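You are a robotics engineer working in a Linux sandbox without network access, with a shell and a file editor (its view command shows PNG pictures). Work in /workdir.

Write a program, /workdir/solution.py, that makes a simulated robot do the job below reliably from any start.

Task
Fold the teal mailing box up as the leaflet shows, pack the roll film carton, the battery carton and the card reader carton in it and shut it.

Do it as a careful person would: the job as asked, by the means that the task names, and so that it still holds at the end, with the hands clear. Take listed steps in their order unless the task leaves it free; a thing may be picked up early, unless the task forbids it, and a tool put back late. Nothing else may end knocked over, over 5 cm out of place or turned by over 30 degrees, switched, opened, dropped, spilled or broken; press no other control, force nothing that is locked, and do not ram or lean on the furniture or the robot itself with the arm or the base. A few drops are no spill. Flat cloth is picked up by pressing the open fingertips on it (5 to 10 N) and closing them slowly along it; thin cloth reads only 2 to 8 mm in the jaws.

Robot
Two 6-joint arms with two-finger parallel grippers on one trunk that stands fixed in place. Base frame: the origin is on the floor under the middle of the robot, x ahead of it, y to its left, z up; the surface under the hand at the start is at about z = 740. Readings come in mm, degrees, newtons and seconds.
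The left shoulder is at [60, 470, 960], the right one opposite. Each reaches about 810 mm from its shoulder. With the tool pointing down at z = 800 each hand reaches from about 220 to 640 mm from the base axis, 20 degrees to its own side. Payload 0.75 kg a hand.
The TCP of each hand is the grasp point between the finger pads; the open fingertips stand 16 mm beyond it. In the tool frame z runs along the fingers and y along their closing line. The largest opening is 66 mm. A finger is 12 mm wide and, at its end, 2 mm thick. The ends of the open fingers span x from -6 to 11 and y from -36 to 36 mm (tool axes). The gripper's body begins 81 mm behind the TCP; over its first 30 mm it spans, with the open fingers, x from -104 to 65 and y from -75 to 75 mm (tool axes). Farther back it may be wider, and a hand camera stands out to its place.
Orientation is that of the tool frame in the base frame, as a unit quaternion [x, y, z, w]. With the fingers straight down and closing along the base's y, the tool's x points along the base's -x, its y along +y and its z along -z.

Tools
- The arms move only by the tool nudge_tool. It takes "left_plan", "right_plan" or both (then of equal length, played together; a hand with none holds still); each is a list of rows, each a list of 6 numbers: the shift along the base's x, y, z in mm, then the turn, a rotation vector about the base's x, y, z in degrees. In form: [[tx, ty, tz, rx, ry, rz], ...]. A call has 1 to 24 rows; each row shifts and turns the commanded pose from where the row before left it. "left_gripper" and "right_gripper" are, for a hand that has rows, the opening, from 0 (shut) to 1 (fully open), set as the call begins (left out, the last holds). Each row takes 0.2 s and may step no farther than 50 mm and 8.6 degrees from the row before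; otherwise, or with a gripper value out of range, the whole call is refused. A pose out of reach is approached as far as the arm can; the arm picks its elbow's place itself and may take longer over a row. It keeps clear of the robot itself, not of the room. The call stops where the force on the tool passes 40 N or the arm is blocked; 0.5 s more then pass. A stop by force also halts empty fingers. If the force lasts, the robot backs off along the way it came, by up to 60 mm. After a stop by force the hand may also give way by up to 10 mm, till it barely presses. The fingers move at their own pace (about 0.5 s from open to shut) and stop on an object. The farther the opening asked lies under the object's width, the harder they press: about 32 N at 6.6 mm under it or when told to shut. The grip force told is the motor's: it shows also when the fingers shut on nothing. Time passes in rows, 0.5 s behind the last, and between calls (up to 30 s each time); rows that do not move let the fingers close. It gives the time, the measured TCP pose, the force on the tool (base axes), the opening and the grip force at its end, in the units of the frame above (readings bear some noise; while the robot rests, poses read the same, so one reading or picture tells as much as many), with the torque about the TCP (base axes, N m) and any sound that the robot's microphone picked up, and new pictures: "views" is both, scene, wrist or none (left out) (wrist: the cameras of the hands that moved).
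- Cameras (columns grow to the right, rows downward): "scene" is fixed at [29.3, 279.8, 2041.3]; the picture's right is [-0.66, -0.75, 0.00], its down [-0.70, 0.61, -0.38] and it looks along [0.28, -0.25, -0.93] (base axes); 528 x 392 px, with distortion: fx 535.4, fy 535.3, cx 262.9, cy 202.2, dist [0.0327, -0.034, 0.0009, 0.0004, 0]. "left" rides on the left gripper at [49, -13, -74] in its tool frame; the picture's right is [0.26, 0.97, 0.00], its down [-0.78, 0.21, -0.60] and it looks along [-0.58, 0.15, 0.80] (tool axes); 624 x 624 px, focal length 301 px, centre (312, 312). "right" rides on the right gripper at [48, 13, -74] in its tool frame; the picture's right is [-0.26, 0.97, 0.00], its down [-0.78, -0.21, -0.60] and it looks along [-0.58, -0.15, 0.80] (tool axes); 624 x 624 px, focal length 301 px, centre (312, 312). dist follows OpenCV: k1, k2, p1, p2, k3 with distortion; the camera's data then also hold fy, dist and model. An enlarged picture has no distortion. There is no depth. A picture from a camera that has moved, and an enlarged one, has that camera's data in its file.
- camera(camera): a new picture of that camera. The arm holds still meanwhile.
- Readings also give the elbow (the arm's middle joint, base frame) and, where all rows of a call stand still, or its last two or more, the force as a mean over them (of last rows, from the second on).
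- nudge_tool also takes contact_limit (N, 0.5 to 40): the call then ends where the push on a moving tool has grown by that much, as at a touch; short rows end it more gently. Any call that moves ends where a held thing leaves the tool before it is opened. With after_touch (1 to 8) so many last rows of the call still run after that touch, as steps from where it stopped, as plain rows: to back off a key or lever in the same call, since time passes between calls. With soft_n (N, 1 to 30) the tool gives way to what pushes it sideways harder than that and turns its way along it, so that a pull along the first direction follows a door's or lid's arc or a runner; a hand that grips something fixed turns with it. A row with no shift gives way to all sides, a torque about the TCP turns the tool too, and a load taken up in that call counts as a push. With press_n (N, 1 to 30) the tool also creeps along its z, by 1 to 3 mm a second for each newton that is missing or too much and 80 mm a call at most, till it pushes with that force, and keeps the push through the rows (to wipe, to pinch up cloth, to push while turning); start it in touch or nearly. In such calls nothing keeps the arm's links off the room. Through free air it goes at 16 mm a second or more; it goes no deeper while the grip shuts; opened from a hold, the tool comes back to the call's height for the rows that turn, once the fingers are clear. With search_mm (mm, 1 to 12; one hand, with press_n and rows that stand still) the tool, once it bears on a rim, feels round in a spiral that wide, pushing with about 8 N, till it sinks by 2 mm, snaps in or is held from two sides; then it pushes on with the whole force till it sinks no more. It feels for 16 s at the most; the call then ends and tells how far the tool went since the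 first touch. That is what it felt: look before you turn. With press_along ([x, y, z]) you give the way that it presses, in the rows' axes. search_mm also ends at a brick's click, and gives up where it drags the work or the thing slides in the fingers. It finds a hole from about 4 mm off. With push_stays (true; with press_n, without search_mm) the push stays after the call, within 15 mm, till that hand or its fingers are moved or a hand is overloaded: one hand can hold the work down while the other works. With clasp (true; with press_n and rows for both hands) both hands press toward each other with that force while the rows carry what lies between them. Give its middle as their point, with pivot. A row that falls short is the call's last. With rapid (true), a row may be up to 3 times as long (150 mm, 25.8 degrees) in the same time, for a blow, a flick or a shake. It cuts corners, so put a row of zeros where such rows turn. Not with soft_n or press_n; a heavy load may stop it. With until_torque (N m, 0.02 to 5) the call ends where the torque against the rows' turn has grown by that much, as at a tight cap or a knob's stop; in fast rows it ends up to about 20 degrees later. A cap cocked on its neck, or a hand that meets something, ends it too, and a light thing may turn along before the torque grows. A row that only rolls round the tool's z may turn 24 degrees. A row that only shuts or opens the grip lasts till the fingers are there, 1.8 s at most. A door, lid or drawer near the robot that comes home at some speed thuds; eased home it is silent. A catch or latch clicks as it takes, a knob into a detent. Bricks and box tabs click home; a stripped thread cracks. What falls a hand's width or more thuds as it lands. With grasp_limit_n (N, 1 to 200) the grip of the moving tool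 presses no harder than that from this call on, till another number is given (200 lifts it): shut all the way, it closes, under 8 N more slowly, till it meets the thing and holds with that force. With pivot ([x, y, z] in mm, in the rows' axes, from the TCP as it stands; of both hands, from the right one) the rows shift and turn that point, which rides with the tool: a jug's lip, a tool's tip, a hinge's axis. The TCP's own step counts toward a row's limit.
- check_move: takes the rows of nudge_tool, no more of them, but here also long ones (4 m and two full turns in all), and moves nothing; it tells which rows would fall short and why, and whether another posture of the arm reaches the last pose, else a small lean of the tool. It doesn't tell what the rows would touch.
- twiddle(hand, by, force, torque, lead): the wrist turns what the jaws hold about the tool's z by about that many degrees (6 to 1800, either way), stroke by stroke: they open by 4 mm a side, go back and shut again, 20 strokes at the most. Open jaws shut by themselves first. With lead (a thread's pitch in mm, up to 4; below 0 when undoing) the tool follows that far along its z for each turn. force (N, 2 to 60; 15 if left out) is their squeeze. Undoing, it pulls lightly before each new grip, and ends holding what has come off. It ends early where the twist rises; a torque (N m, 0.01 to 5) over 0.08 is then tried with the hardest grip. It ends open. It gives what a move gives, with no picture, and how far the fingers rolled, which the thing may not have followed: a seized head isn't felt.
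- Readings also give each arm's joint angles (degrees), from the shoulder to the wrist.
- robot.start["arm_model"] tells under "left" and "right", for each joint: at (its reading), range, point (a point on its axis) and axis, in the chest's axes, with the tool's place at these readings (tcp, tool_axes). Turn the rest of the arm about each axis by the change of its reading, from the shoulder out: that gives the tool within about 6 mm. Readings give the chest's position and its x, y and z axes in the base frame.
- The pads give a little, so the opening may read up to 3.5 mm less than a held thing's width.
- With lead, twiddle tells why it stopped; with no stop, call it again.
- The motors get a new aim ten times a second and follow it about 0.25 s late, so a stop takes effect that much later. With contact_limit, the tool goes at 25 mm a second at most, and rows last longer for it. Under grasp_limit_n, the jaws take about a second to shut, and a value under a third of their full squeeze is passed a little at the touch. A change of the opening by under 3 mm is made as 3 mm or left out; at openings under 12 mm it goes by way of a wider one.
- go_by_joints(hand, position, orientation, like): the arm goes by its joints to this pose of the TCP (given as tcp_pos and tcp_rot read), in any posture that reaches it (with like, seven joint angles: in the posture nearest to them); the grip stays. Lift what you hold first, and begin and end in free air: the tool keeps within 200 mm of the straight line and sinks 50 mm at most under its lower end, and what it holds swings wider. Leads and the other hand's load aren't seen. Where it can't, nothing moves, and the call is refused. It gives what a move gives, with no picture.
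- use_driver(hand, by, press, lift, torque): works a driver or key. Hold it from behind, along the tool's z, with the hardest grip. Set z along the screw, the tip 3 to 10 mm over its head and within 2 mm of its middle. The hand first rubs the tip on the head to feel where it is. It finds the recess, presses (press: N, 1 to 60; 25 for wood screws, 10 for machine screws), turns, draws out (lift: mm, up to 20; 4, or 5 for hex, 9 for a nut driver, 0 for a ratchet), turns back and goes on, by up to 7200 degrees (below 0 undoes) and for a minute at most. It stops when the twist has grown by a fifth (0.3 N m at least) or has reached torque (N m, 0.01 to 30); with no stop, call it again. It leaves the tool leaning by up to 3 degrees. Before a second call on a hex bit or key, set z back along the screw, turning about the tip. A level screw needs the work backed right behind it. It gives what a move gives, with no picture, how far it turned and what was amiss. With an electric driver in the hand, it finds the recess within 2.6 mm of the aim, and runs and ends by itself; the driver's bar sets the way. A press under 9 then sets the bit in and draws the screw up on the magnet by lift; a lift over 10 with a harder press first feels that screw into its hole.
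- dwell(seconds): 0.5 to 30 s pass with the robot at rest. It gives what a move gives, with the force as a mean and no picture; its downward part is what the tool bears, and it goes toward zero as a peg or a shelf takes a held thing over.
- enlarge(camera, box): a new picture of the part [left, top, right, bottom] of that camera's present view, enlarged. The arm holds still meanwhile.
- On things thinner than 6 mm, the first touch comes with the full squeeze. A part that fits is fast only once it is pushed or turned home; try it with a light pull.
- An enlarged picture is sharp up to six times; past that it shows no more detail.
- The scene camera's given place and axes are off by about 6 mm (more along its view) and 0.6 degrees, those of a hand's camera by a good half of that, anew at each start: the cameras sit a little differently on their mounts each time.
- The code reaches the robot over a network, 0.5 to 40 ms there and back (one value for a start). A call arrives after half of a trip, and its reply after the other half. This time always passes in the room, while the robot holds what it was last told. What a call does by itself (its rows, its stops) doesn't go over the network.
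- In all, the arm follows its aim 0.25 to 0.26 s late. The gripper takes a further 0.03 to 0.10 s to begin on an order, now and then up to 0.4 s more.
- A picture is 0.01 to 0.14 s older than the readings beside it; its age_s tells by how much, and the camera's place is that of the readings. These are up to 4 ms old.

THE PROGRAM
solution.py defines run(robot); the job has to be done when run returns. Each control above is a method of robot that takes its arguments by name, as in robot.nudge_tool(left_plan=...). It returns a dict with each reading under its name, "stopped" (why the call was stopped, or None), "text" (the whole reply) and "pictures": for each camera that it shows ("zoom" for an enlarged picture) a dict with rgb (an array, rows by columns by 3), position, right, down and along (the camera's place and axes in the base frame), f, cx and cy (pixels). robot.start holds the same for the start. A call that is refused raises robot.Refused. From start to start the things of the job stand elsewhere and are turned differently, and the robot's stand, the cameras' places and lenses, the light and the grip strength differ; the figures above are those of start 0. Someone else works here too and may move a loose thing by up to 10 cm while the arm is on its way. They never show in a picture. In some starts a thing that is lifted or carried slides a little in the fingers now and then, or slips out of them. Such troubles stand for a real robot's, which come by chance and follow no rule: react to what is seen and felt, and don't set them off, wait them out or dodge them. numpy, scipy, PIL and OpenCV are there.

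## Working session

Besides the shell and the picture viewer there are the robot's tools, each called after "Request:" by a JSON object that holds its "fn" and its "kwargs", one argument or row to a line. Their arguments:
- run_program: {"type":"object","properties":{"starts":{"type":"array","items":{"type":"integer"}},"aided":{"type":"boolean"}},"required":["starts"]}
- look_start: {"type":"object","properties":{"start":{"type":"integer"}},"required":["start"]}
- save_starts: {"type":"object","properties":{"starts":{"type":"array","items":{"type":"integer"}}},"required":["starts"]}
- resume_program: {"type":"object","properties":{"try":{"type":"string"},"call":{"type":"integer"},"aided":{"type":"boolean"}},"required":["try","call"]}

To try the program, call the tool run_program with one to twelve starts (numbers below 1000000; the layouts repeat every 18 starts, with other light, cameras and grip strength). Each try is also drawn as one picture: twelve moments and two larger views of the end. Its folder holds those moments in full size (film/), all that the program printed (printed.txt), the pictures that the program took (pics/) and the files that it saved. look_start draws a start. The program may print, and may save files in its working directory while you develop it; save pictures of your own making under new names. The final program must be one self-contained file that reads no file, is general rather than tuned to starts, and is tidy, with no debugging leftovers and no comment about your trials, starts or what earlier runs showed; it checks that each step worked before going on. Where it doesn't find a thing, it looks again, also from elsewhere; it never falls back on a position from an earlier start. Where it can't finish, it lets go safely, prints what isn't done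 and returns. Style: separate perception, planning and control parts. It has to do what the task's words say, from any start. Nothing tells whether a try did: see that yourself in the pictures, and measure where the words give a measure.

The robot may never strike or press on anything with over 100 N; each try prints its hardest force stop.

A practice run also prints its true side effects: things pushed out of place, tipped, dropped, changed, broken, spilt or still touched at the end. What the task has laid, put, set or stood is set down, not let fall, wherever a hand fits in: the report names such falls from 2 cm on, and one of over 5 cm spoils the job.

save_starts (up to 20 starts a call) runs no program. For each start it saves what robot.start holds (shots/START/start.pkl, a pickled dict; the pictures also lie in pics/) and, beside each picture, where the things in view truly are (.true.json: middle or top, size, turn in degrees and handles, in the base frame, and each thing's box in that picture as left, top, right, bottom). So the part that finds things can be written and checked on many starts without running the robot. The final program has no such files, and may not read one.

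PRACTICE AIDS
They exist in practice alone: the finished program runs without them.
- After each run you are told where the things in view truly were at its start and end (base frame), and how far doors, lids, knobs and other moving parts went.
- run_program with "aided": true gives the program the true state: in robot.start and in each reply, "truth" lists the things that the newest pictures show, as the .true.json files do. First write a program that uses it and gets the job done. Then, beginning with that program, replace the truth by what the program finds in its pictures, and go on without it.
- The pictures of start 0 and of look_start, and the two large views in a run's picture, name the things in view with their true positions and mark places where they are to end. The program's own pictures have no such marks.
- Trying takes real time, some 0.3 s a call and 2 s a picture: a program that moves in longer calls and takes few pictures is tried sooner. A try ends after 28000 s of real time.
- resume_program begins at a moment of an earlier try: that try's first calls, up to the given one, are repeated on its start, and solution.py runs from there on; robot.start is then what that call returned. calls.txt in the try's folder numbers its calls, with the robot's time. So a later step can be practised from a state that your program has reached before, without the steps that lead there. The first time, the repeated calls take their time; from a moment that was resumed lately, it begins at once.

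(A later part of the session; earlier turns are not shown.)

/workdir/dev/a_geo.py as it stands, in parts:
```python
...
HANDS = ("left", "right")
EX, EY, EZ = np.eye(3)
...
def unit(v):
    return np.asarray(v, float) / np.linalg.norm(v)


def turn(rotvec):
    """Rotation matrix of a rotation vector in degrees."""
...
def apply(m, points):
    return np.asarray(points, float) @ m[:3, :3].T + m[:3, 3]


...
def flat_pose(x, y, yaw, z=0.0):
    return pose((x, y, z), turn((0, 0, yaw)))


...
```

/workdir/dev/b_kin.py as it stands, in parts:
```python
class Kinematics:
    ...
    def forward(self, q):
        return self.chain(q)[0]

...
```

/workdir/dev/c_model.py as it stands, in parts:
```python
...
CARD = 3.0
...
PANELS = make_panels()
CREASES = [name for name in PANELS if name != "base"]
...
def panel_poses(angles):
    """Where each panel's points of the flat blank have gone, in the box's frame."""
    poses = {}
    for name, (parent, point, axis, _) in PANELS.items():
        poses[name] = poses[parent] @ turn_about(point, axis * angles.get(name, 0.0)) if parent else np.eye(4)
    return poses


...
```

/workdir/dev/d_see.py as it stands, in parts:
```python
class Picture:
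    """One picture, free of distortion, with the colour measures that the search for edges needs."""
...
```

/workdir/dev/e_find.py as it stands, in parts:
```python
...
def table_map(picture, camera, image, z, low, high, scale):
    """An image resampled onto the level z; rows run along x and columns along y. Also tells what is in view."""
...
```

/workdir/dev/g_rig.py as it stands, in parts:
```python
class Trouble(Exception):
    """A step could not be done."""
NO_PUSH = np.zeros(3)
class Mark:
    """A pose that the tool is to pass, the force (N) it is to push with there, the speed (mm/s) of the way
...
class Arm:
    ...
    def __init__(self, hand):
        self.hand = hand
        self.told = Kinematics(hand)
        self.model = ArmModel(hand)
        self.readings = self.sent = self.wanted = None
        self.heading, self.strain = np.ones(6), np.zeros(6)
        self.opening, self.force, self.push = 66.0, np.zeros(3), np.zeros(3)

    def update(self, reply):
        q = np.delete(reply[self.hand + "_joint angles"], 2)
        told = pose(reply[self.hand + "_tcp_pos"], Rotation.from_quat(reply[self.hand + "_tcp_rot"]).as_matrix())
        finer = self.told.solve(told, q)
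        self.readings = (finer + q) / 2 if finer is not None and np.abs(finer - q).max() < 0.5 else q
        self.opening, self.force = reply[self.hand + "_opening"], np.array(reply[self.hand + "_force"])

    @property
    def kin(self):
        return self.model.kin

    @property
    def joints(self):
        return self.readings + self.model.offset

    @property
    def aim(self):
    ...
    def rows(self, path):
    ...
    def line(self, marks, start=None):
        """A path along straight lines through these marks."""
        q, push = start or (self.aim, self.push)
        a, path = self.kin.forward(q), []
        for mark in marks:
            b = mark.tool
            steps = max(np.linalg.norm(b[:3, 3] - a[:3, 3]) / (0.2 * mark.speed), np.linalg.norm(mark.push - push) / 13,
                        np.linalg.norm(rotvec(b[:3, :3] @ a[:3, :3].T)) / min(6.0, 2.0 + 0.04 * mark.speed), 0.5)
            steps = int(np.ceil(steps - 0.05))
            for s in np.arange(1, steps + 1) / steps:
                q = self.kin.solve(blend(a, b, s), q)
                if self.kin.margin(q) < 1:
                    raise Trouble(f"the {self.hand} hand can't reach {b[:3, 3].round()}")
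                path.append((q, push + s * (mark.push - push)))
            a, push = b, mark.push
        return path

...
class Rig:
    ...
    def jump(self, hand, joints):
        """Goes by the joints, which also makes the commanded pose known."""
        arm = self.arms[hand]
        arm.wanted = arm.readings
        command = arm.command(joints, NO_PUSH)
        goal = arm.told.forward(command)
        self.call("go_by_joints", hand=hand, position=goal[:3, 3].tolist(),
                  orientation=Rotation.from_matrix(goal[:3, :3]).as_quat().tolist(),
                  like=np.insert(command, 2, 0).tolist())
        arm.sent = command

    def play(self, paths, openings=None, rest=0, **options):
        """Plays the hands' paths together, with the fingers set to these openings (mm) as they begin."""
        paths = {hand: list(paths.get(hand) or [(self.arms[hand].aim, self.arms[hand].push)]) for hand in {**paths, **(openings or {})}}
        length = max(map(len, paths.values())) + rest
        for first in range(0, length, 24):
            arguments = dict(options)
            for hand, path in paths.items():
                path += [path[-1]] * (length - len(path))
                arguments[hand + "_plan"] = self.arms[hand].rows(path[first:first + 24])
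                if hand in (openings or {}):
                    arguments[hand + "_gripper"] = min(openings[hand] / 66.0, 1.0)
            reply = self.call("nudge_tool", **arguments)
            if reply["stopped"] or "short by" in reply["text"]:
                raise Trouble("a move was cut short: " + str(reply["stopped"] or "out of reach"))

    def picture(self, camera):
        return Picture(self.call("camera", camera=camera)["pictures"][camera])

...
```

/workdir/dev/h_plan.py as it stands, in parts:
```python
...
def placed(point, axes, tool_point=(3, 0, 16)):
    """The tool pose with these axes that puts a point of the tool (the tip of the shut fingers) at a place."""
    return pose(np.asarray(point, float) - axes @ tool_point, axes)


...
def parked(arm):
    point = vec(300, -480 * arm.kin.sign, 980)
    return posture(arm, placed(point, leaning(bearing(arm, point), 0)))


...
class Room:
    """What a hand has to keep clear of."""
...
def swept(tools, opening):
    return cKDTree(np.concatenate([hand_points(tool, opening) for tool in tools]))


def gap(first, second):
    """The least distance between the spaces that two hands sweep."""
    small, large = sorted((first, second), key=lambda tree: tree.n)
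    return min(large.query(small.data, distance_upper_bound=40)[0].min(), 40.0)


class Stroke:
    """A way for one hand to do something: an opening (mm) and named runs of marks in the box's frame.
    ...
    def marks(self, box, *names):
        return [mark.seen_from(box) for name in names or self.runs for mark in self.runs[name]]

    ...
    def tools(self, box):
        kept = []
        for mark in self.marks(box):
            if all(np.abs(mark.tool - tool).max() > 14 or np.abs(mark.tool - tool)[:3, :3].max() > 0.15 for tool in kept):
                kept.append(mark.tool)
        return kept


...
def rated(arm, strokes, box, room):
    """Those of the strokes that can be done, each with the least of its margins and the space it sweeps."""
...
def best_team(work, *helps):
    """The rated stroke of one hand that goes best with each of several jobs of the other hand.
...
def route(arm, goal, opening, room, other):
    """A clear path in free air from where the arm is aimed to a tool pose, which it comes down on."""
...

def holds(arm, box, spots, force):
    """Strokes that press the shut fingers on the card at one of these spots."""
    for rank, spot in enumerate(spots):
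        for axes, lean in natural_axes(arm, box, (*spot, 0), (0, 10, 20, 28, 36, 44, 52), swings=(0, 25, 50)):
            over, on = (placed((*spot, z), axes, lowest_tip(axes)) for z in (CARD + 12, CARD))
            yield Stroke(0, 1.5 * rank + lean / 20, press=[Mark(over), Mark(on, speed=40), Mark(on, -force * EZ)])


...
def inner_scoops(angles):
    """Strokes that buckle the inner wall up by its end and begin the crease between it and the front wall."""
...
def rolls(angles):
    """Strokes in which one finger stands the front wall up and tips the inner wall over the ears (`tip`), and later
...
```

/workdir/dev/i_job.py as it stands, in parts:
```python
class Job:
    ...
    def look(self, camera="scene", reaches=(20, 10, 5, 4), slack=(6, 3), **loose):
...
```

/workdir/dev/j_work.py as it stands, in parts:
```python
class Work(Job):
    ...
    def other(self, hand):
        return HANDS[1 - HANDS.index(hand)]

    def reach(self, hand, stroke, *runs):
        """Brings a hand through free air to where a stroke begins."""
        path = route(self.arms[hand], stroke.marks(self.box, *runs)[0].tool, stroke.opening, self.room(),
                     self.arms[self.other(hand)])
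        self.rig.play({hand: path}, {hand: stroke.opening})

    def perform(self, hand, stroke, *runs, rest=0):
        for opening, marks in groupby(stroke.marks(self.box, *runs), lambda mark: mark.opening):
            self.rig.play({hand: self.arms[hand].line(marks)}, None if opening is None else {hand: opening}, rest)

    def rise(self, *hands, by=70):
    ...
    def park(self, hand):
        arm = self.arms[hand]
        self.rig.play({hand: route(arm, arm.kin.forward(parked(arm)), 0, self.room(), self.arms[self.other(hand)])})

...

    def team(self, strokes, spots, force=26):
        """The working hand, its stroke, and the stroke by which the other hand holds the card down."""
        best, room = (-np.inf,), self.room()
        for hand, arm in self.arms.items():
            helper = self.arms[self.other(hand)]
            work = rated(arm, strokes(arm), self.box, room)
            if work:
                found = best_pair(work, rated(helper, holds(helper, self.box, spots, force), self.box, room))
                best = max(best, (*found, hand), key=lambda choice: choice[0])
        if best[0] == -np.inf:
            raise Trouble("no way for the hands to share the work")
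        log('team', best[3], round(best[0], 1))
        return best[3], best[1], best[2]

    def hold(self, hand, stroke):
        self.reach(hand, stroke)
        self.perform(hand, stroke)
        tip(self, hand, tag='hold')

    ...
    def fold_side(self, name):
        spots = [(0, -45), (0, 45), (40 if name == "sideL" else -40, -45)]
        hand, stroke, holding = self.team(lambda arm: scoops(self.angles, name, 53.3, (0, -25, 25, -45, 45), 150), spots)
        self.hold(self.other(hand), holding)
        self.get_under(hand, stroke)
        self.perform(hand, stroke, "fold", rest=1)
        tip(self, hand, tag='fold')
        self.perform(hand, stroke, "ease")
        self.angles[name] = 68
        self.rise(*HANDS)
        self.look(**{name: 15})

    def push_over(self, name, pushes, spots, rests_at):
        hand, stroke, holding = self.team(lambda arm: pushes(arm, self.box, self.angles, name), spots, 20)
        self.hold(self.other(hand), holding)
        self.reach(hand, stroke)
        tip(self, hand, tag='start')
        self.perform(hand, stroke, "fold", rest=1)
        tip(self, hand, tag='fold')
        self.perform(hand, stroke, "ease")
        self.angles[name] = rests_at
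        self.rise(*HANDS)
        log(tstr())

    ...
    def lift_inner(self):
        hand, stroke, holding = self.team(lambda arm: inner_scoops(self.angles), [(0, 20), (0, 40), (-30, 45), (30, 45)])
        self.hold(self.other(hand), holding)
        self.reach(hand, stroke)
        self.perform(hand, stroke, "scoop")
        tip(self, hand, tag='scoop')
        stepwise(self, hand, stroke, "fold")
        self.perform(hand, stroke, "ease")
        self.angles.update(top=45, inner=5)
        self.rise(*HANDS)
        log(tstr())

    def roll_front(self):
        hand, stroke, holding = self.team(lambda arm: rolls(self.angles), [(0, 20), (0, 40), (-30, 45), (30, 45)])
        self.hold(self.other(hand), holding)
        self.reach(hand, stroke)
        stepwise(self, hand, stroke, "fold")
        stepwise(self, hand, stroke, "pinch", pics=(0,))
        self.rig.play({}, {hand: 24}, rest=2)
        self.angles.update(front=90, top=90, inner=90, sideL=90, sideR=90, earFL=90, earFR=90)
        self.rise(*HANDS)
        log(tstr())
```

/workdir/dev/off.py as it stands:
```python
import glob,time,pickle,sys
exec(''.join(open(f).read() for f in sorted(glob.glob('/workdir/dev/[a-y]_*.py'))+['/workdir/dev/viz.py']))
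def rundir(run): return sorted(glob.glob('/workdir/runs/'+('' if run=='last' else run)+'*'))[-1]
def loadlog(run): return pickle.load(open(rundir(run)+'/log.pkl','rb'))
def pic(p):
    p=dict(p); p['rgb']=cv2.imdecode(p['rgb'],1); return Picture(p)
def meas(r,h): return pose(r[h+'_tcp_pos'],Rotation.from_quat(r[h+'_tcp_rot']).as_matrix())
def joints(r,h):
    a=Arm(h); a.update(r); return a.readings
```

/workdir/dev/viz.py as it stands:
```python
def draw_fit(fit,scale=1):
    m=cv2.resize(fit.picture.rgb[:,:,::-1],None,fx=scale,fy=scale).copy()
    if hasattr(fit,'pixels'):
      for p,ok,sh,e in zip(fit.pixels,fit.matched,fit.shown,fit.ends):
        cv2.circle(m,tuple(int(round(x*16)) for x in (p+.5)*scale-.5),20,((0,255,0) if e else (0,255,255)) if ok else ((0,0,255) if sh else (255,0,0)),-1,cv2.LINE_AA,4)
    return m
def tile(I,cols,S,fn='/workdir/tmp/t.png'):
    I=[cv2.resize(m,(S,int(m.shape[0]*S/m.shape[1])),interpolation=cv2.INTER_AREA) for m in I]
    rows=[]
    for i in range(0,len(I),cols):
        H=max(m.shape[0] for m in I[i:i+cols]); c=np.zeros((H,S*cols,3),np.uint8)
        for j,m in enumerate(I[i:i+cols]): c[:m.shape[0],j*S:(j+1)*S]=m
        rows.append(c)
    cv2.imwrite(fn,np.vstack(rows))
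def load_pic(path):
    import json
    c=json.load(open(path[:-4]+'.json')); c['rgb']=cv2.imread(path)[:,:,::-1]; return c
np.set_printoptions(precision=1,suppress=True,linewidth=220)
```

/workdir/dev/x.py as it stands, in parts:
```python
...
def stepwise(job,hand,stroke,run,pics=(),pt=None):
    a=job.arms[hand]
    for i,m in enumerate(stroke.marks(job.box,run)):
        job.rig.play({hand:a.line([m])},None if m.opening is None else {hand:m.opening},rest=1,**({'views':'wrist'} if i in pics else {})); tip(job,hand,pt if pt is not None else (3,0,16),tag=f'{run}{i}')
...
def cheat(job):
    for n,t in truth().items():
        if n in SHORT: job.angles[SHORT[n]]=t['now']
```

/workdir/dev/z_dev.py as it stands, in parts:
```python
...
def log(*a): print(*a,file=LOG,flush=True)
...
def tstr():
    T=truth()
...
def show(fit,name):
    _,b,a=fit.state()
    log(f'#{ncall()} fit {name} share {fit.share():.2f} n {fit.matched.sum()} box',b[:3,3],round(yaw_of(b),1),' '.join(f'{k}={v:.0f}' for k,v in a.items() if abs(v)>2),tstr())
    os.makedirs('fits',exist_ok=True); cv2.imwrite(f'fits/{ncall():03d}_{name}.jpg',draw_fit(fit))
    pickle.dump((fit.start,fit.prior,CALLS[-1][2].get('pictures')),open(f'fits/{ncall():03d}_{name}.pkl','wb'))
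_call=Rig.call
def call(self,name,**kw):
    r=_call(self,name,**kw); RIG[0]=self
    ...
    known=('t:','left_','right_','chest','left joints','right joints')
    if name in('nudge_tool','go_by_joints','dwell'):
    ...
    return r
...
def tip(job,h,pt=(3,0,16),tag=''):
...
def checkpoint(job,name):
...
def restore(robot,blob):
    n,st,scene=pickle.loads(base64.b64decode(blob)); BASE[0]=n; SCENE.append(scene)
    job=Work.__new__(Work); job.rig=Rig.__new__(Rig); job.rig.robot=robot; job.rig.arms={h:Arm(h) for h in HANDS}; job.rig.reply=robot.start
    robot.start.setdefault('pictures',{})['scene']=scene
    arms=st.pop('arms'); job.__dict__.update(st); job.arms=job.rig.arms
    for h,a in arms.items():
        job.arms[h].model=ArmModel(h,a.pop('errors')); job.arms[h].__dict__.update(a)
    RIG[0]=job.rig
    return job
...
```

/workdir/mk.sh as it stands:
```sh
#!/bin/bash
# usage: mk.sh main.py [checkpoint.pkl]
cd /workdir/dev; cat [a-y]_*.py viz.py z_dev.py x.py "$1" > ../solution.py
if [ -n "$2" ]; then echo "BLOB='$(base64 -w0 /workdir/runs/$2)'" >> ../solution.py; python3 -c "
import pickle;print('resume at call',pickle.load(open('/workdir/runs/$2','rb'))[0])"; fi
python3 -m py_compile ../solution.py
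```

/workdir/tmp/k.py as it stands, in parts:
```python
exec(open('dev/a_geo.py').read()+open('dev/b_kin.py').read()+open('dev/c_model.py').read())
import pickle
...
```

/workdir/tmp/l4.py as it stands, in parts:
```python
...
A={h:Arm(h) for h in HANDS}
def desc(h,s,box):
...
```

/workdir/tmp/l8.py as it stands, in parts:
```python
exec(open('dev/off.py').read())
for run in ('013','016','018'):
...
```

```bash
cd /workdir && cat > tmp/l9.py <<'E'
exec(open('dev/off.py').read())
I=[]
for s in range(18):
    st=pickle.load(open(f'shots/{s}/start.pkl','rb')); P=Picture(st['pictures']['scene'])
    m,ok=table_map(P,P.told_pose,P.rgb,740,(150,-450),(800,600),3.0); m=(m*ok[...,None]).astype(np.uint8)[::-1,::-1,::-1].copy()
    px=lambda x,y:(int((600-y)/3),int((800-x)/3))
    for x in (500,550): cv2.line(m,px(x,600),px(x,-450),(0,0,255),1)
    for y in (0,200,400): cv2.line(m,px(150,y),px(800,y),(255,0,0),1)
    cv2.putText(m,str(s),(4,16),0,0.6,(0,255,255),2); I.append(m)
tile(I,4,350)
E
python3 tmp/l9.py
```

```text
(no output)
```

View /workdir/tmp/t.png

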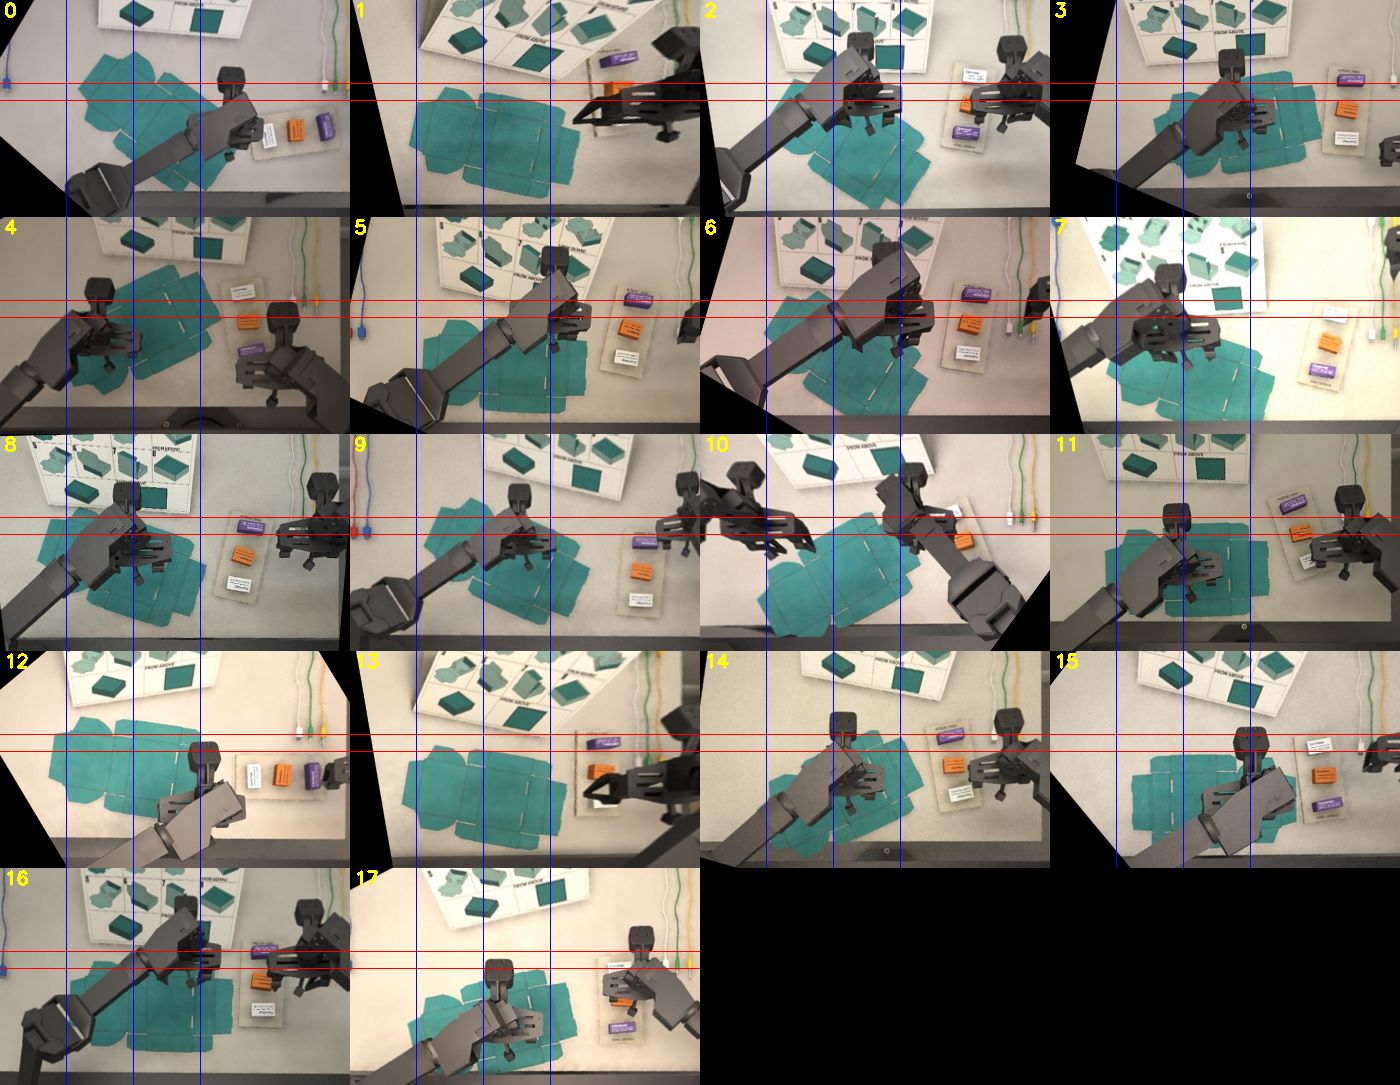

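```bash
cd /workdir && python3 - <<'E'
p='dev/h_plan.py'; s=open(p).read()
s+='''

def ear_presses(angles, name):
    """Strokes that pinch an ear and press it down on the base, which stands its side wall upright."""
    side = PANELS[name][0]
    x, y = np.sign(PANELS[name][3][0])

    def spot(angle):
        return apply(panel_poses({**angles, side: angle})[name], (x * 120, y * 116, CARD / 2))

    across = unit(panel_poses({**angles, side: 85})[name][:3, 2] * (1, 1, 0))
    across *= np.sign(across[1])
    for lean, tilt, flip in product((0, 14, -14, 28, -28), (0, 10), (1, -1)):
        along = np.cross(across, EZ)
        axes = turn(along * -tilt) @ turn(across * lean) @ np.stack([-flip * along, flip * across, -EZ], 1)
        start = spot(angles[side])
        yield Stroke(26, abs(lean) / 14 + tilt / 5,
                     grip=[Mark(placed(start + 28 * EZ, axes)), Mark(placed(start, axes), speed=80)]
                     + [Mark(placed(start, axes), opening=0)] * 3,
                     press=[Mark(placed(spot(a), axes), -force * EZ, 60) for a, force in ((82, 6), (93, 11), (93, 11))],
                     ease=[Mark(placed(spot(86), axes), speed=60), Mark(placed(spot(86), axes), opening=26)])
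'''
open(p,'w').write(s)
p='dev/j_work.py'; s=open(p).read()
i=s.index('    def team'); j=s.index('    def hold')
s=s[:i]+'''    def team(self, work, *helps):
        """The working hand, its stroke, and the other hand's stroke for each of its jobs. Each argument gives
        the strokes that an arm has to choose from."""
        best, room = (-np.inf,), self.room()
        for hand, arm in self.arms.items():
            helper = self.arms[self.other(hand)]
            choices = rated(arm, work(arm), self.box, room)
            if choices:
                worth, *strokes = best_team(choices, *(rated(helper, job(helper), self.box, room) for job in helps))
                best = max(best, (worth, hand, *strokes), key=lambda choice: choice[0])
        if best[0] == -np.inf:
            raise Trouble("no way for the hands to share the work")
        log('team', best[1], round(best[0], 1))
        return best[1:]

    def holding(self, spots, force=26):
        return lambda arm: holds(arm, self.box, spots, force)

'''+s[j:]
s=s.replace("150), spots)","150), self.holding(spots))").replace("self.angles, name), spots, 20)","self.angles, name), self.holding(spots, 20))")
s=s.replace("inner_scoops(self.angles), [(0, 20), (0, 40), (-30, 45), (30, 45)])","inner_scoops(self.angles), self.holding([(0, 20), (0, 40), (-30, 45), (30, 45)]))")
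i=s.index('    def roll_front')
s=s[:i]+'''    def roll_front(self):
        hand, stroke, holding, *presses = self.team(
            lambda arm: rolls(self.angles), self.holding([(0, 20), (0, 40), (-30, 45), (30, 45)]),
            *(lambda arm, name=name: ear_presses(self.angles, name) for name in ("earBL", "earBR")))
        helper = self.other(hand)
        self.hold(helper, holding)
        self.reach(hand, stroke)
        stepwise(self, hand, stroke, "tip")
        self.angles.update(front=88, top=68, inner=10, earFL=110, earFR=110)
        self.rise(helper, by=30)
        for press in presses:
            self.reach(helper, press)
            self.perform(helper, press, "grip", "press")
            tip(self, helper, tag='press')
            if press is presses[0]:
                self.perform(helper, press, "ease")
                self.rise(helper, by=30)
                tip(self, hand, tag='eased')
        stepwise(self, hand, stroke, "roll", pics=(5,))
        self.rig.play({}, {hand: 24, helper: 26}, rest=2)
        self.angles.update(front=90, top=90, inner=90, sideL=90, sideR=90, earFL=90, earFR=90)
        self.rise(*HANDS)
        log(tstr())
'''
open(p,'w').write(s)
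E
cat > tmp/l7.py <<'E'
__name__='x'; exec(open('tmp/l4.py').read())
an=dict.fromkeys(CREASES,0); an.update(sideL=69,sideR=69,earFL=72,earFR=72,earBL=72,earBR=72,front=20,top=11)
S=[(0, 20), (0, 40), (-30, 45), (30, 45)]
for b in ((310,110,-6),(330,100,-6),(310,140,-6)):
    t0=time.time()
    box=flat_pose(*b,740); room=Room(box,an); L=A['left']
    W=rated(A['right'],rolls(an),box,room); H=rated(L,holds(L,box,S,26),box,room)
    P=[rated(L,ear_presses(an,n),box,room) for n in('earBL','earBR')]
    t=best_team(W,H,*P); print(b,len(W),len(H),[len(p) for p in P],t[0],time.time()-t0)
    if t[0]>-99:
        print('  ',desc('right',t[1],box))
        for s in t[2:]: print('  ',desc('left',s,box),'gap %.0f'%gap(swept(t[1].tools(box),64),swept(s.tools(box),0)))
E
python3 tmp/l7.py
cat > dev/m1.py <<'E'
def main(job):
    ONLY.extend(['front','top','inner','sideL','earFL','sideR','earFR'])
    job.roll_front(); cheat(job); job.look(); checkpoint(job,'rolled')
E
./mk.sh m1.py 023_start5/ck_lifted.pkl
```

```text
(310, 110, -6) 14 128 [15, 14] 10.485585446406397 0.8070905208587646
   right tip [   0. -220.   20.] z [ 0.   0.3 -1. ] x [-1.   0.1  0. ] q [ 54.  27. 114.  17.  27.  46.] slack 16
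   left tip [ 0. 40. 15.] z [-0.1 -0.6 -0.8] x [-1.   0.2 -0. ] q [ 35.  29. 122.  71.  35. -39.] slack 25 gap 28
   left tip [-56.  83.  77.] z [ 0.  -0.2 -1. ] x [1.  0.2 0. ] q [  51.    8.  129.    8.   34. -124.] slack 17 gap 28
   left tip [56. 83. 77.] z [-0.1 -0.2 -1. ] x [-0.9  0.4  0. ] q [ 37.  24. 103.  12.  51.   5.] slack 33 gap 24
(330, 100, -6) 13 128 [17, 12] 10.402017980350532 0.8042733669281006
   right tip [   0. -220.   20.] z [ 0.   0.3 -1. ] x [-1.   0.1  0. ] q [ 50.  28. 113.  18.  28.  42.] slack 16
   left tip [ 0. 40. 15.] z [-0.1 -0.6 -0.8] x [-1.   0.2 -0. ] q [ 34.  31. 117.  68.  35. -34.] slack 25 gap 29
   left tip [-56.  83.  77.] z [ 0.  -0.2 -1. ] x [1.  0.2 0. ] q [  49.   11.  125.    8.   36. -125.] slack 19 gap 28
   left tip [56. 83. 77.] z [ 0.1 -0.2 -1. ] x [-0.9  0.4 -0.2] q [ 38.  20. 110.  11.  33.   7.] slack 15 gap 27
(310, 140, -6) 10 118 [15, 14] 7.71119289767918 0.7788188457489014
   right tip [   5. -220.   21.] z [ 0.2  0.2 -0.9] x [-1.   0.2 -0.2] q [ 61.  28. 112. -15.  22.  82.] slack 12
   left tip [ 0. 40. 15.] z [-0.1 -0.6 -0.8] x [-1.   0.2 -0. ] q [ 31.  27. 127.  74.  35. -44.] slack 25 gap 30
   left tip [-56.  83.  77.] z [-0.2 -0.2 -1. ] x [-1.  -0.2  0.2] q [ 38.  11. 127.  24.  47.  32.] slack 31 gap 29
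   left tip [56. 83. 77.] z [-0.1 -0.2 -1. ] x [-0.9  0.4  0. ] q [ 34.  21. 107.  13.  50.   1.] slack 32 gap 28
resume at call 151
```

Request:
{"fn": "resume_program", "kwargs": {
  "try": "023_start5",
  "call": 151,
  "aided": true
}}

```text
start 5: the program ran to its end; ended at 423 s after 30 calls; force stops 0; side effects: order box front is still touched; order box inner is still touched; order box right back ear is still touched; picture: runs/024_start5/film.png
truly, at the start (base frame, mm): teal mailing box middle [352.0, 77.0, 741.0], turned -2.0 degrees; roll film carton middle [536.0, -252.0, 762.0], turned 82.0 degrees; teal mailing box inside top [352.0, 79.0, 743.0], turned -2.0 degrees; battery carton middle [453.0, -230.0, 759.0], turned 73.0 degrees; card reader carton middle [369.0, -217.0, 758.0], turned 81.0 degrees; teal mailing box front wall middle [348.0, -21.0, 741.0], turned to -0.0 degrees (shut 90.0, open 0.0); teal mailing box wall top middle [347.0, -51.0, 741.0], turned to -0.0 degrees (shut 90.0, open 0.0); teal mailing box left side middle [239.0, 82.0, 741.0], turned to -0.0 degrees (shut 90.0, open 0.0); teal mailing box right side middle [465.0, 73.0, 741.0], turned to -0.0 degrees (shut 90.0, open 0.0); teal mailing box back wall middle [356.0, 176.0, 741.0], turned to -0.0 degrees (shut 90.0, open 0.0); teal mailing box inner wall middle [345.0, -80.0, 741.0], turned to -0.0 degrees (shut 90.0, open 0.0); teal mailing box left front ear middle [235.0, -15.0, 741.0], turned to -0.0 degrees (shut 90.0, open 0.0); teal mailing box right front ear middle [461.0, -25.0, 741.0], turned to -0.0 degrees (shut 90.0, open 0.0); teal mailing box left back ear middle [243.0, 180.0, 741.0], turned to 0.0 degrees (shut 90.0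, open 0.0); teal mailing box right back ear middle [469.0, 170.0, 741.0], turned to 0.0 degrees (shut 90.0, open 0.0); mail order leaflet middle [633.0, 101.0, 873.0], turned -103.0 degrees
truly, at the end (base frame, mm): teal mailing box middle [307.0, 108.0, 741.0], turned -6.0 degrees; roll film carton middle [536.0, -252.0, 762.0], turned 82.0 degrees; teal mailing box inside top [307.0, 110.0, 743.0], turned -6.0 degrees; battery carton middle [453.0, -230.0, 759.0], turned 73.0 degrees; card reader carton middle [369.0, -217.0, 758.0], turned 81.0 degrees; teal mailing box inner wall middle [301.0, 52.0, 770.0], turned to 65.8 degrees (shut 90.0, open 0.0); teal mailing box front wall middle [299.0, 36.0, 768.0], turned to 88.9 degrees (shut 90.0, open 0.0); teal mailing box wall top middle [300.0, 39.0, 794.0], turned to 94.8 degrees (shut 90.0, open 0.0); teal mailing box right back ear middle [371.0, 178.0, 767.0], turned to 75.1 degrees (shut 90.0, open 0.0); teal mailing box left front ear middle [243.0, 46.0, 768.0], turned to 89.8 degrees (shut 90.0, open 0.0); teal mailing box right front ear middle [356.0, 34.0, 767.0], turned to 89.6 degrees (shut 90.0, open 0.0); teal mailing box back wall middle [317.0, 206.0, 742.0], turned to 0.3 degrees (shut 90.0, open 0.0); teal mailing box right side middle [392.0, 99.0, 768.0], turned to 91.5 degrees (shut 90.0, open 0.0); teal mailing box left side middle [220.0, 117.0, 768.0], turned to 89.7 degrees (shut 90.0, open 0.0); teal mailing box left back ear middle [256.0, 192.0, 768.0], turned to 70.4 degrees (shut 90.0, open 0.0); teal mailing box lid middle [326.0, 298.0, 742.0], turned to -0.3 degrees (shut 90.0, open 0.0)
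truly, parts that move: teal mailing box front wall turns from 90 (shut) to 0 (open) degrees: -0 at the start, -0 to 96.8 on the way, 88.9 at the end; teal mailing box wall top turns from 90 (shut) to 0 (open) degrees: -0 at the start, -0 to 94.8 on the way, 94.8 at the end; teal mailing box left side turns from 90 (shut) to 0 (open) degrees: -0 at the start, -0 to 92 on the way, 89.7 at the end; teal mailing box right side turns from 90 (shut) to 0 (open) degrees: -0 at the start, -0 to 92 on the way, 91.5 at the end; teal mailing box back wall turns from 90 (shut) to 0 (open) degrees: -0 at the start, -0 to 0.7 on the way, 0.3 at the end; teal mailing box inner wall turns from 90 (shut) to 0 (open) degrees: -0 at the start, -0 to 65.8 on the way, 65.8 at the end; teal mailing box left front ear turns from 90 (shut) to 0 (open) degrees: -0 at the start, -0 to 124.5 on the way, 89.8 at the end; teal mailing box right front ear turns from 90 (shut) to 0 (open) degrees: -0 at the start, -0 to 124.3 on the way, 89.6 at the end
TROUBLE a move was cut short: stopped in row 2 (right hand): the held thing left the tool; the commanded pose is now the measured one
```

```bash
cd /workdir && cut -c1-250 runs/024_start5/log.txt
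```

```text
team right 9.5
#153 hold left tip [ 1.8 39.8  3.5] err [ 1.5 -0.2  0.5] F [ 1.2  0.2 26.4] o 0.0 TRUE [306.0, 108.0, 741.0]-6.0/0 front=20 earFL=72 sideL=68 earFR=72 sideR=69 top=11
#155 tip0 right tip [   0.7 -217.8   22.6] err [0.4 1.2 1.2] F [0.8 2.3 3.7] o 64.4 TRUE [306.0, 108.0, 741.0]-6.0/0 front=20 earFL=72 sideL=68 earFR=72 sideR=69 top=11
#156 tip1 right tip [   0.8 -154.4   31.4] err [0.6 4.3 7.2] F [ -4.1 -13.2   5.2] o 64.0 TRUE [306.0, 108.0, 741.0]-6.0/0 front=6 inner=14 earFL=72 sideL=68 earFR=72 sideR=69 top=81
#157 tip2 right tip [   0.7 -144.1   44.5] err [0.5 4.3 6.8] F [-1.4 -3.7 -4.3] o 64.0 TRUE [306.0, 108.0, 741.0]-6.0/0 front=22 inner=11 earFL=72 sideL=68 earFR=72 sideR=69 top=79
#158 tip3 right tip [   1.  -131.3   54. ] err [0.7 3.6 6. ] F [ -3.2 -13.1   1.3] o 64.0 TRUE [306.0, 108.0, 741.0]-6.0/0 front=37 inner=10 earFL=72 sideL=68 earFR=72 sideR=69 top=76
#159 tip4 right tip [   0.6 -115.9   59.4] err [0.4 3.3 4.9] F [ -4.2 -13.4   2.1] o 64.0 TRUE [306.0, 108.0, 741.0]-6.0/0 front=52 inner=10 earFL=74 sideL=68 earFR=74 sideR=68 top=74
#160 tip5 right tip [  0.5 -99.3  61.1] err [0.2 3.1 4.4] F [ -3.6 -13.1   3.2] o 64.0 TRUE [306.0, 108.0, 741.0]-6.0/0 front=67 inner=10 earFL=89 sideL=68 earFR=89 sideR=68 top=72
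#161 tip6 right tip [  0.3 -82.8  59.3] err [0.  2.8 4.8] F [ -3.3 -13.9   3.6] o 64.2 TRUE [306.0, 108.0, 741.0]-6.0/0 front=82 inner=9 earFL=110 sideL=70 earFR=110 sideR=70 top=68
#162 tip7 right tip [ -0.2 -71.4  61.2] err [-0.5  1.5  1.5] F [ -4.2 -14.    3.2] o 64.0 TRUE [306.0, 108.0, 741.0]-6.0/0 front=90 inner=8 earFL=117 sideL=71 earFR=116 sideR=72 top=62
#163 tip8 right tip [ -0.8 -60.8  60.5] err [-1.1  0.1 -0.2] F [ -5.4 -17.3   3. ] o 63.8 TRUE [306.0, 108.0, 741.0]-6.0/0 front=97 inner=7 earFL=124 sideL=75 earFR=124 sideR=75 top=58
#164 tip9 right tip [ -0.5 -66.1  60.4] err [-0.7  2.8  3.7] F [ 4.7 13.7  2.3] o 64.8 TRUE [306.0, 108.0, 741.0]-6.0/0 front=92 inner=9 earFL=118 sideL=75 earFR=117 sideR=75 top=62
#169 press left tip [-39.7  80.9  37.7] err [-0.1 -2.7  5.1] F [-13.7   8.6  25.3] o 3.6 TRUE [306.0, 108.0, 741.0]-6.0/0 front=90 inner=9 earFL=90 sideL=92 earFR=116 sideR=75 top=63
#172 eased right tip [ -0.4 -67.7  60.5] err [-0.7  1.2  3.8] F [1.5 5.5 1.1] o 64.6 TRUE [306.0, 108.0, 741.0]-6.0/0 front=90 inner=9 earFL=90 sideL=88 earFR=116 sideR=75 top=63
#176 press left tip [44.5 79.  39.3] err [ 5.5 -2.6  6.8] F [ 3.8 -0.8 25.1] o 3.6 TRUE [306.0, 108.0, 742.0]-6.0/0 front=89 inner=9 earFL=90 sideL=88 earFR=90 sideR=92 top=64
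#177 roll0 right tip [ -0.3 -63.7  46.3] err [-0.6  0.2 -1.4] F [ -3.6 -15.5   8.7] o 64.0 TRUE [306.0, 108.0, 741.0]-6.0/0 front=90 inner=23 earFL=90 sideL=88 earFR=90 sideR=92 top=75
#178 roll1 right tip [ -0.4 -62.   34.8] err [-0.7 -0.1 -2.9] F [-2.4 -9.3  6.3] o 64.4 TRUE [306.0, 108.0, 741.0]-6.0/0 front=90 inner=37 earFL=91 sideL=88 earFR=90 sideR=92 top=77
#179 roll2 right tip [ -1.8 -57.   27.2] err [-2.  -0.5 -3.1] F [ -4.4 -12.9   6.1] o 45.8 TRUE [306.0, 108.0, 741.0]-6.0/0 front=89 inner=44 earFL=90 sideL=89 earFR=90 sideR=92 top=86
#180 roll3 right tip [ -1.8 -57.2  23.4] err [-2.1  0.6  0.3] F [ -4.5 -12.2   5.9] o 34.4 TRUE [306.0, 108.0, 741.0]-6.0/0 front=88 inner=49 earFL=90 sideL=89 earFR=90 sideR=92 top=92
#181 !! stopped in row 2 (right hand): the held thing left the tool; the commanded pose is now the measured one
TROUBLE a move was cut short: stopped in row 2 (right hand): the held thing left the tool; the commanded pose is now the measured one
real s 85
```

```bash
cd /workdir
cat > tmp/l8.py <<'E'
exec(open('dev/off.py').read())
for run in ('024','023'):
    C=loadlog(run)
    for n,kw,r,st in C[-2:]:
        print(run,list(kw),{k:r[k] for k in r if 'force' in k or 'pos' in k and 'tcp' in k or 'open' in k}, r['stopped'])
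    print(r['text'][:420]); print([k for k in r])
E
python3 tmp/l8.py; grep -rh "short by" runs/*/log.txt runs/*/printed.txt | head -3 | cut -c1-400
```

```text
024 ['right_plan', 'right_gripper'] {'left_tcp_pos': [362.8, 182.9, 796.0], 'left_force': [2.3, -1.8, 23.1], 'left_opening': 3.6, 'left_gripper_force': 21.1, 'right_tcp_pos': [304.5, 43.5, 775.3], 'right_force': [-5.7, -11.7, 5.9], 'right_opening': 34.4, 'right_gripper_force': 1.0} None
024 ['right_plan', 'right_gripper'] {'left_tcp_pos': [362.8, 182.9, 796.1], 'left_force': [-0.3, -0.3, 3.7], 'left_opening': 3.6, 'left_gripper_force': 21.1, 'right_tcp_pos': [304.4, 38.6, 770.6], 'right_force': [-2.1, -2.5, 0.7], 'right_opening': 21.8, 'right_gripper_force': 5.0} stopped in row 2 (right hand): the held thing left the tool; the commanded pose is now the measured one
t: 423.4
left_tcp_pos: [362.8, 182.9, 796.1]
left_tcp_rot: [0.157, 0.983, -0.095, -0.019]
left_force: [-0.3, -0.3, 3.7]
left_torque: [0.12, -0.38, 0.07]
left_opening: 3.6
left_gripper_force: 21.1
left_joint angles: [38.5, 26.8, 0.0, 107.3, 15.4, 43.5, 9.3]
left_elbow: [207.9, 353.0, 1200.9]
right_tcp_pos: [304.4, 38.6, 770.6]
right_tcp_rot: [0.01, 0.999, 0.036, 0.018]
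right_force: [-2.1, -2.5, 0.7]
right_torque: [0.2
['stopped', 'text', 't', 'left_tcp_pos', 'left_tcp_rot', 'left_force', 'left_torque', 'left_opening', 'left_gripper_force', 'left_joint angles', 'left_elbow', 'right_tcp_pos', 'right_tcp_rot', 'right_force', 'right_torque', 'right_opening', 'right_gripper_force', 'right_joint angles', 'right_elbow', "right joints allow a turn about the tool's z of", 'chest position', 'chest axes', 'stopped in row 2 (right hand)', 'truth', 'pictures']
023 ['right_plan', 'right_gripper'] {'left_tcp_pos': [321.5, 154.8, 758.3], 'left_force': [1.2, 0.8, 27.8], 'left_opening': 0.0, 'left_gripper_force': 11.4, 'right_tcp_pos': [305.8, 37.9, 803.6], 'right_force': [-9.5, -25.0, 17.1], 'right_opening': 61.8, 'right_gripper_force': 0.0} None
023 ['right_plan', 'right_gripper'] {'left_tcp_pos': [321.7, 155.2, 758.8], 'left_force': [-0.7, 2.2, 4.4], 'left_opening': 0.0, 'left_gripper_force': 11.5, 'right_tcp_pos': [307.0, 39.4, 804.7], 'right_force': [4.3, 6.9, 5.9], 'right_opening': 63.6, 'right_gripper_force': 0.1} stopped in row 2 (right hand): the force on the tool passed its limit at 40 N (the readings are from after the stop); the commanded pose is now the measured one
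t: 398.7
left_tcp_pos: [321.7, 155.2, 758.8]
left_tcp_rot: [0.06, 0.947, -0.313, -0.042]
left_force: [-0.7, 2.2, 4.4]
left_torque: [0.21, -0.13, 0.08]
left_opening: 0.0
left_gripper_force: 11.5
left_joint angles: [34.7, 31.6, 0.0, 120.8, 73.6, 35.0, -37.9]
left_elbow: [231.0, 352.0, 1183.9]
right_tcp_pos: [307.0, 39.4, 804.7]
right_tcp_rot: [-0.001, 0.996, 0.092, 0.02]
right_force: [4.3, 6.9, 5.9]
right_torque: [-0.0
['stopped', 'text', 't', 'left_tcp_pos', 'left_tcp_rot', 'left_force', 'left_torque', 'left_opening', 'left_gripper_force', 'left_joint angles', 'left_elbow', 'right_tcp_pos', 'right_tcp_rot', 'right_force', 'right_torque', 'right_opening', 'right_gripper_force', 'right_joint angles', 'right_elbow', "right joints allow a turn about the tool's z of", 'chest position', 'chest axes', 'stops so far', 'stopped in row 2 (right hand)', 'truth', 'pictures']
!! left hand out of reach, approached as far as the arm can: row 9 (row 9: the arm can't take that pose from this posture; short by 27.0 mm and 7.0 degrees)
!! left hand out of reach, approached as far as the arm can: row 1 (row 1: the arm can't take that pose from this posture; short by 0.0 mm and 7.0 degrees)
#25 !! left hand out of reach, approached as far as the arm can: row 2 (row 2: the arm would meet the robot's body; short by 4.0 mm and 0.0 degrees)
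```

```bash
cd /workdir && python3 - <<'E'
p='dev/g_rig.py'; s=open(p).read()
i=s.index('    def play('); j=s.index('    def picture(')
s=s[:i]+'''    def play(self, paths, openings=None, rest=0, carrying=False, **options):
        """Plays the hands' paths together, with the fingers set to these openings (mm) as they begin."""
        openings = openings or {}
        paths = {hand: list(paths.get(hand) or [self.arms[hand].stance]) for hand in {**paths, **openings}}
        length, first = max(map(len, paths.values())) + rest, 0
        while first < length:
            arguments = dict(options)
            for hand, path in paths.items():
                path += [path[-1]] * (length - len(path))
                arguments[hand + "_plan"] = self.arms[hand].rows(path[first:first + 24])
                if hand in openings:
                    arguments[hand + "_gripper"] = min(openings[hand] / 66.0, 1.0)
            reply = self.call("nudge_tool", **arguments)
            reason = reply["stopped"] or ("a pose was out of reach" if "short by" in reply["text"] else None)
            if not reason:
                first += 24
                continue
            for hand, arm in self.arms.items():
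                paths.setdefault(hand, [arm.stance])
                arm.reset()
            if carrying or "left the tool" not in reason:
                raise Trouble("a move was cut short: " + reason)
            first += int(re.search(r"row (\\d+)", reason + " row 1").group(1))

'''+s[j:]
s=s.replace('''    @property
    def kin(self):''','''    def reset(self):
        """After a stop the robot aims at about where it is."""
        self.sent = self.wanted = self.readings
        self.strain, self.push, self.adrift = np.zeros(6), NO_PUSH, True

    @property
    def stance(self):
        return self.aim, self.push

    @property
    def kin(self):''')
s=s.replace("        self.heading, self.strain = np.ones(6), np.zeros(6)\n","        self.heading, self.strain, self.adrift = np.ones(6), np.zeros(6), True\n")
s=s.replace("        arm.sent = command\n","        arm.sent, arm.adrift = command, False\n")
s=s.replace("q, push = start or (self.aim, self.push)","q, push = start or self.stance")
open(p,'w').write(s)
p='dev/a_geo.py'; s=open(p).read()
s="import re\n"+s; open(p,'w').write(s)
p='dev/j_work.py'; s=open(p).read()
s=s.replace('''        path = route(self.arms[hand], stroke.marks(self.box, *runs)[0].tool, stroke.opening, self.room(),
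                     self.arms[self.other(hand)])
        self.rig.play({hand: path}, {hand: stroke.opening})
''','''        self.travel(hand, stroke.marks(self.box, *runs)[0].tool, stroke.opening)

    def travel(self, hand, tool, opening):
        arm = self.arms[hand]
        if arm.adrift:
            self.rig.jump(hand, arm.aim)
        self.rig.play({hand: route(arm, tool, opening, self.room(), self.arms[self.other(hand)])}, {hand: opening})
''')
s=s.replace('''        self.rig.play({hand: route(arm, arm.kin.forward(parked(arm)), 0, self.room(), self.arms[self.other(hand)])})''','''        self.travel(hand, arm.kin.forward(parked(arm)), 0)''')
s=s.replace('''        stepwise(self, hand, stroke, "tip")''','''        self.perform(hand, stroke, "tip"); tip(self,hand,tag='tipped')''')
open(p,'w').write(s)
p='dev/z_dev.py'; s=open(p).read()
s=s.replace("job.arms[h].__dict__.update(a)","job.arms[h].adrift=False; job.arms[h].__dict__.update(a)")
open(p,'w').write(s)
E
cat > dev/m1.py <<'E'
def main(job):
    ONLY.extend(['front','top','inner','sideL','earFL','sideR','earFR'])
    job.roll_front(); cheat(job); job.park('left'); job.park('right'); job.look(); checkpoint(job,'rolled')
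E
./mk.sh m1.py 023_start5/ck_lifted.pkl
```

```text
resume at call 151
```

Request:
{"fn": "resume_program", "kwargs": {
  "try": "023_start5",
  "call": 151,
  "aided": true
}}

```text
start 5: the program ran to its end; ended at 430 s after 29 calls; force stops 0; side effects: order box front is still touched; order box inner is still touched; picture: runs/025_start5/film.png
truly, at the start (base frame, mm): teal mailing box middle [352.0, 77.0, 741.0], turned -2.0 degrees; roll film carton middle [536.0, -252.0, 762.0], turned 82.0 degrees; teal mailing box inside top [352.0, 79.0, 743.0], turned -2.0 degrees; battery carton middle [453.0, -230.0, 759.0], turned 73.0 degrees; card reader carton middle [369.0, -217.0, 758.0], turned 81.0 degrees; teal mailing box front wall middle [348.0, -21.0, 741.0], turned to -0.0 degrees (shut 90.0, open 0.0); teal mailing box wall top middle [347.0, -51.0, 741.0], turned to -0.0 degrees (shut 90.0, open 0.0); teal mailing box left side middle [239.0, 82.0, 741.0], turned to -0.0 degrees (shut 90.0, open 0.0); teal mailing box right side middle [465.0, 73.0, 741.0], turned to -0.0 degrees (shut 90.0, open 0.0); teal mailing box back wall middle [356.0, 176.0, 741.0], turned to -0.0 degrees (shut 90.0, open 0.0); teal mailing box inner wall middle [345.0, -80.0, 741.0], turned to -0.0 degrees (shut 90.0, open 0.0); teal mailing box left front ear middle [235.0, -15.0, 741.0], turned to -0.0 degrees (shut 90.0, open 0.0); teal mailing box right front ear middle [461.0, -25.0, 741.0], turned to -0.0 degrees (shut 90.0, open 0.0); teal mailing box left back ear middle [243.0, 180.0, 741.0], turned to 0.0 degrees (shut 90.0, open 0.0); teal mailing box right back ear middle [469.0, 170.0, 741.0], turned to 0.0 degrees (shut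 90.0, open 0.0); mail order leaflet middle [633.0, 101.0, 873.0], turned -103.0 degrees
truly, at the end (base frame, mm): teal mailing box middle [298.0, -427.0, 934.0], turned -2.0 degrees; roll film carton middle [536.0, -252.0, 762.0], turned 82.0 degrees; teal mailing box inside top [298.0, -425.0, 935.0], turned -2.0 degrees; battery carton middle [453.0, -230.0, 759.0], turned 73.0 degrees; teal mailing box wall top middle [296.0, -480.0, 1004.0], turned to 86.4 degrees (shut 90.0, open 0.0); teal mailing box front wall middle [296.0, -490.0, 979.0], turned to 88.8 degrees (shut 90.0, open 0.0); teal mailing box inner wall middle [296.0, -476.0, 977.0], turned to 77.9 degrees (shut 90.0, open 0.0); teal mailing box left side middle [212.0, -417.0, 961.0], turned to 88.9 degrees (shut 90.0, open 0.0); teal mailing box right side middle [385.0, -424.0, 960.0], turned to 88.9 degrees (shut 90.0, open 0.0); teal mailing box left back ear middle [242.0, -343.0, 941.0], turned to 70.7 degrees (shut 90.0, open 0.0); teal mailing box right back ear middle [361.0, -347.0, 940.0], turned to 70.2 degrees (shut 90.0, open 0.0); teal mailing box back wall middle [302.0, -333.0, 909.0], turned to -1.4 degrees (shut 90.0, open 0.0); teal mailing box lid middle [305.0, -244.0, 882.0], turned to -0.4 degrees (shut 90.0, open 0.0); teal mailing box left lid wing middle [203.0, -237.0, 882.0], turned to 0.4 degrees (shut 90.0, open 0.0); teal mailing box right lid wing middle [407.0, -244.0, 881.0], turned to 0.3 degrees (shut 90.0, open 0.0); yellow plug middle [439.0, -451.0, 747.0], turned -90.0 degrees
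truly, parts that move: teal mailing box front wall turns from 90 (shut) to 0 (open) degrees: -0 at the start, -0 to 92.4 on the way, 88.8 at the end; teal mailing box wall top turns from 90 (shut) to 0 (open) degrees: -0 at the start, -0 to 97 on the way, 86.4 at the end; teal mailing box left side turns from 90 (shut) to 0 (open) degrees: -0 at the start, -0 to 92 on the way, 88.9 at the end; teal mailing box right side turns from 90 (shut) to 0 (open) degrees: -0 at the start, -0 to 92 on the way, 88.9 at the end; teal mailing box back wall turns from 90 (shut) to 0 (open) degrees: -0 at the start, -1.4 to 3.8 on the way, -1.4 at the end; teal mailing box inner wall turns from 90 (shut) to 0 (open) degrees: -0 at the start, -0 to 77.9 on the way, 77.9 at the end; teal mailing box left front ear turns from 90 (shut) to 0 (open) degrees: -0 at the start, -0 to 119.2 on the way, 89.5 at the end; teal mailing box right front ear turns from 90 (shut) to 0 (open) degrees: -0 at the start, -0 to 118.9 on the way, 89.5 at the end
```

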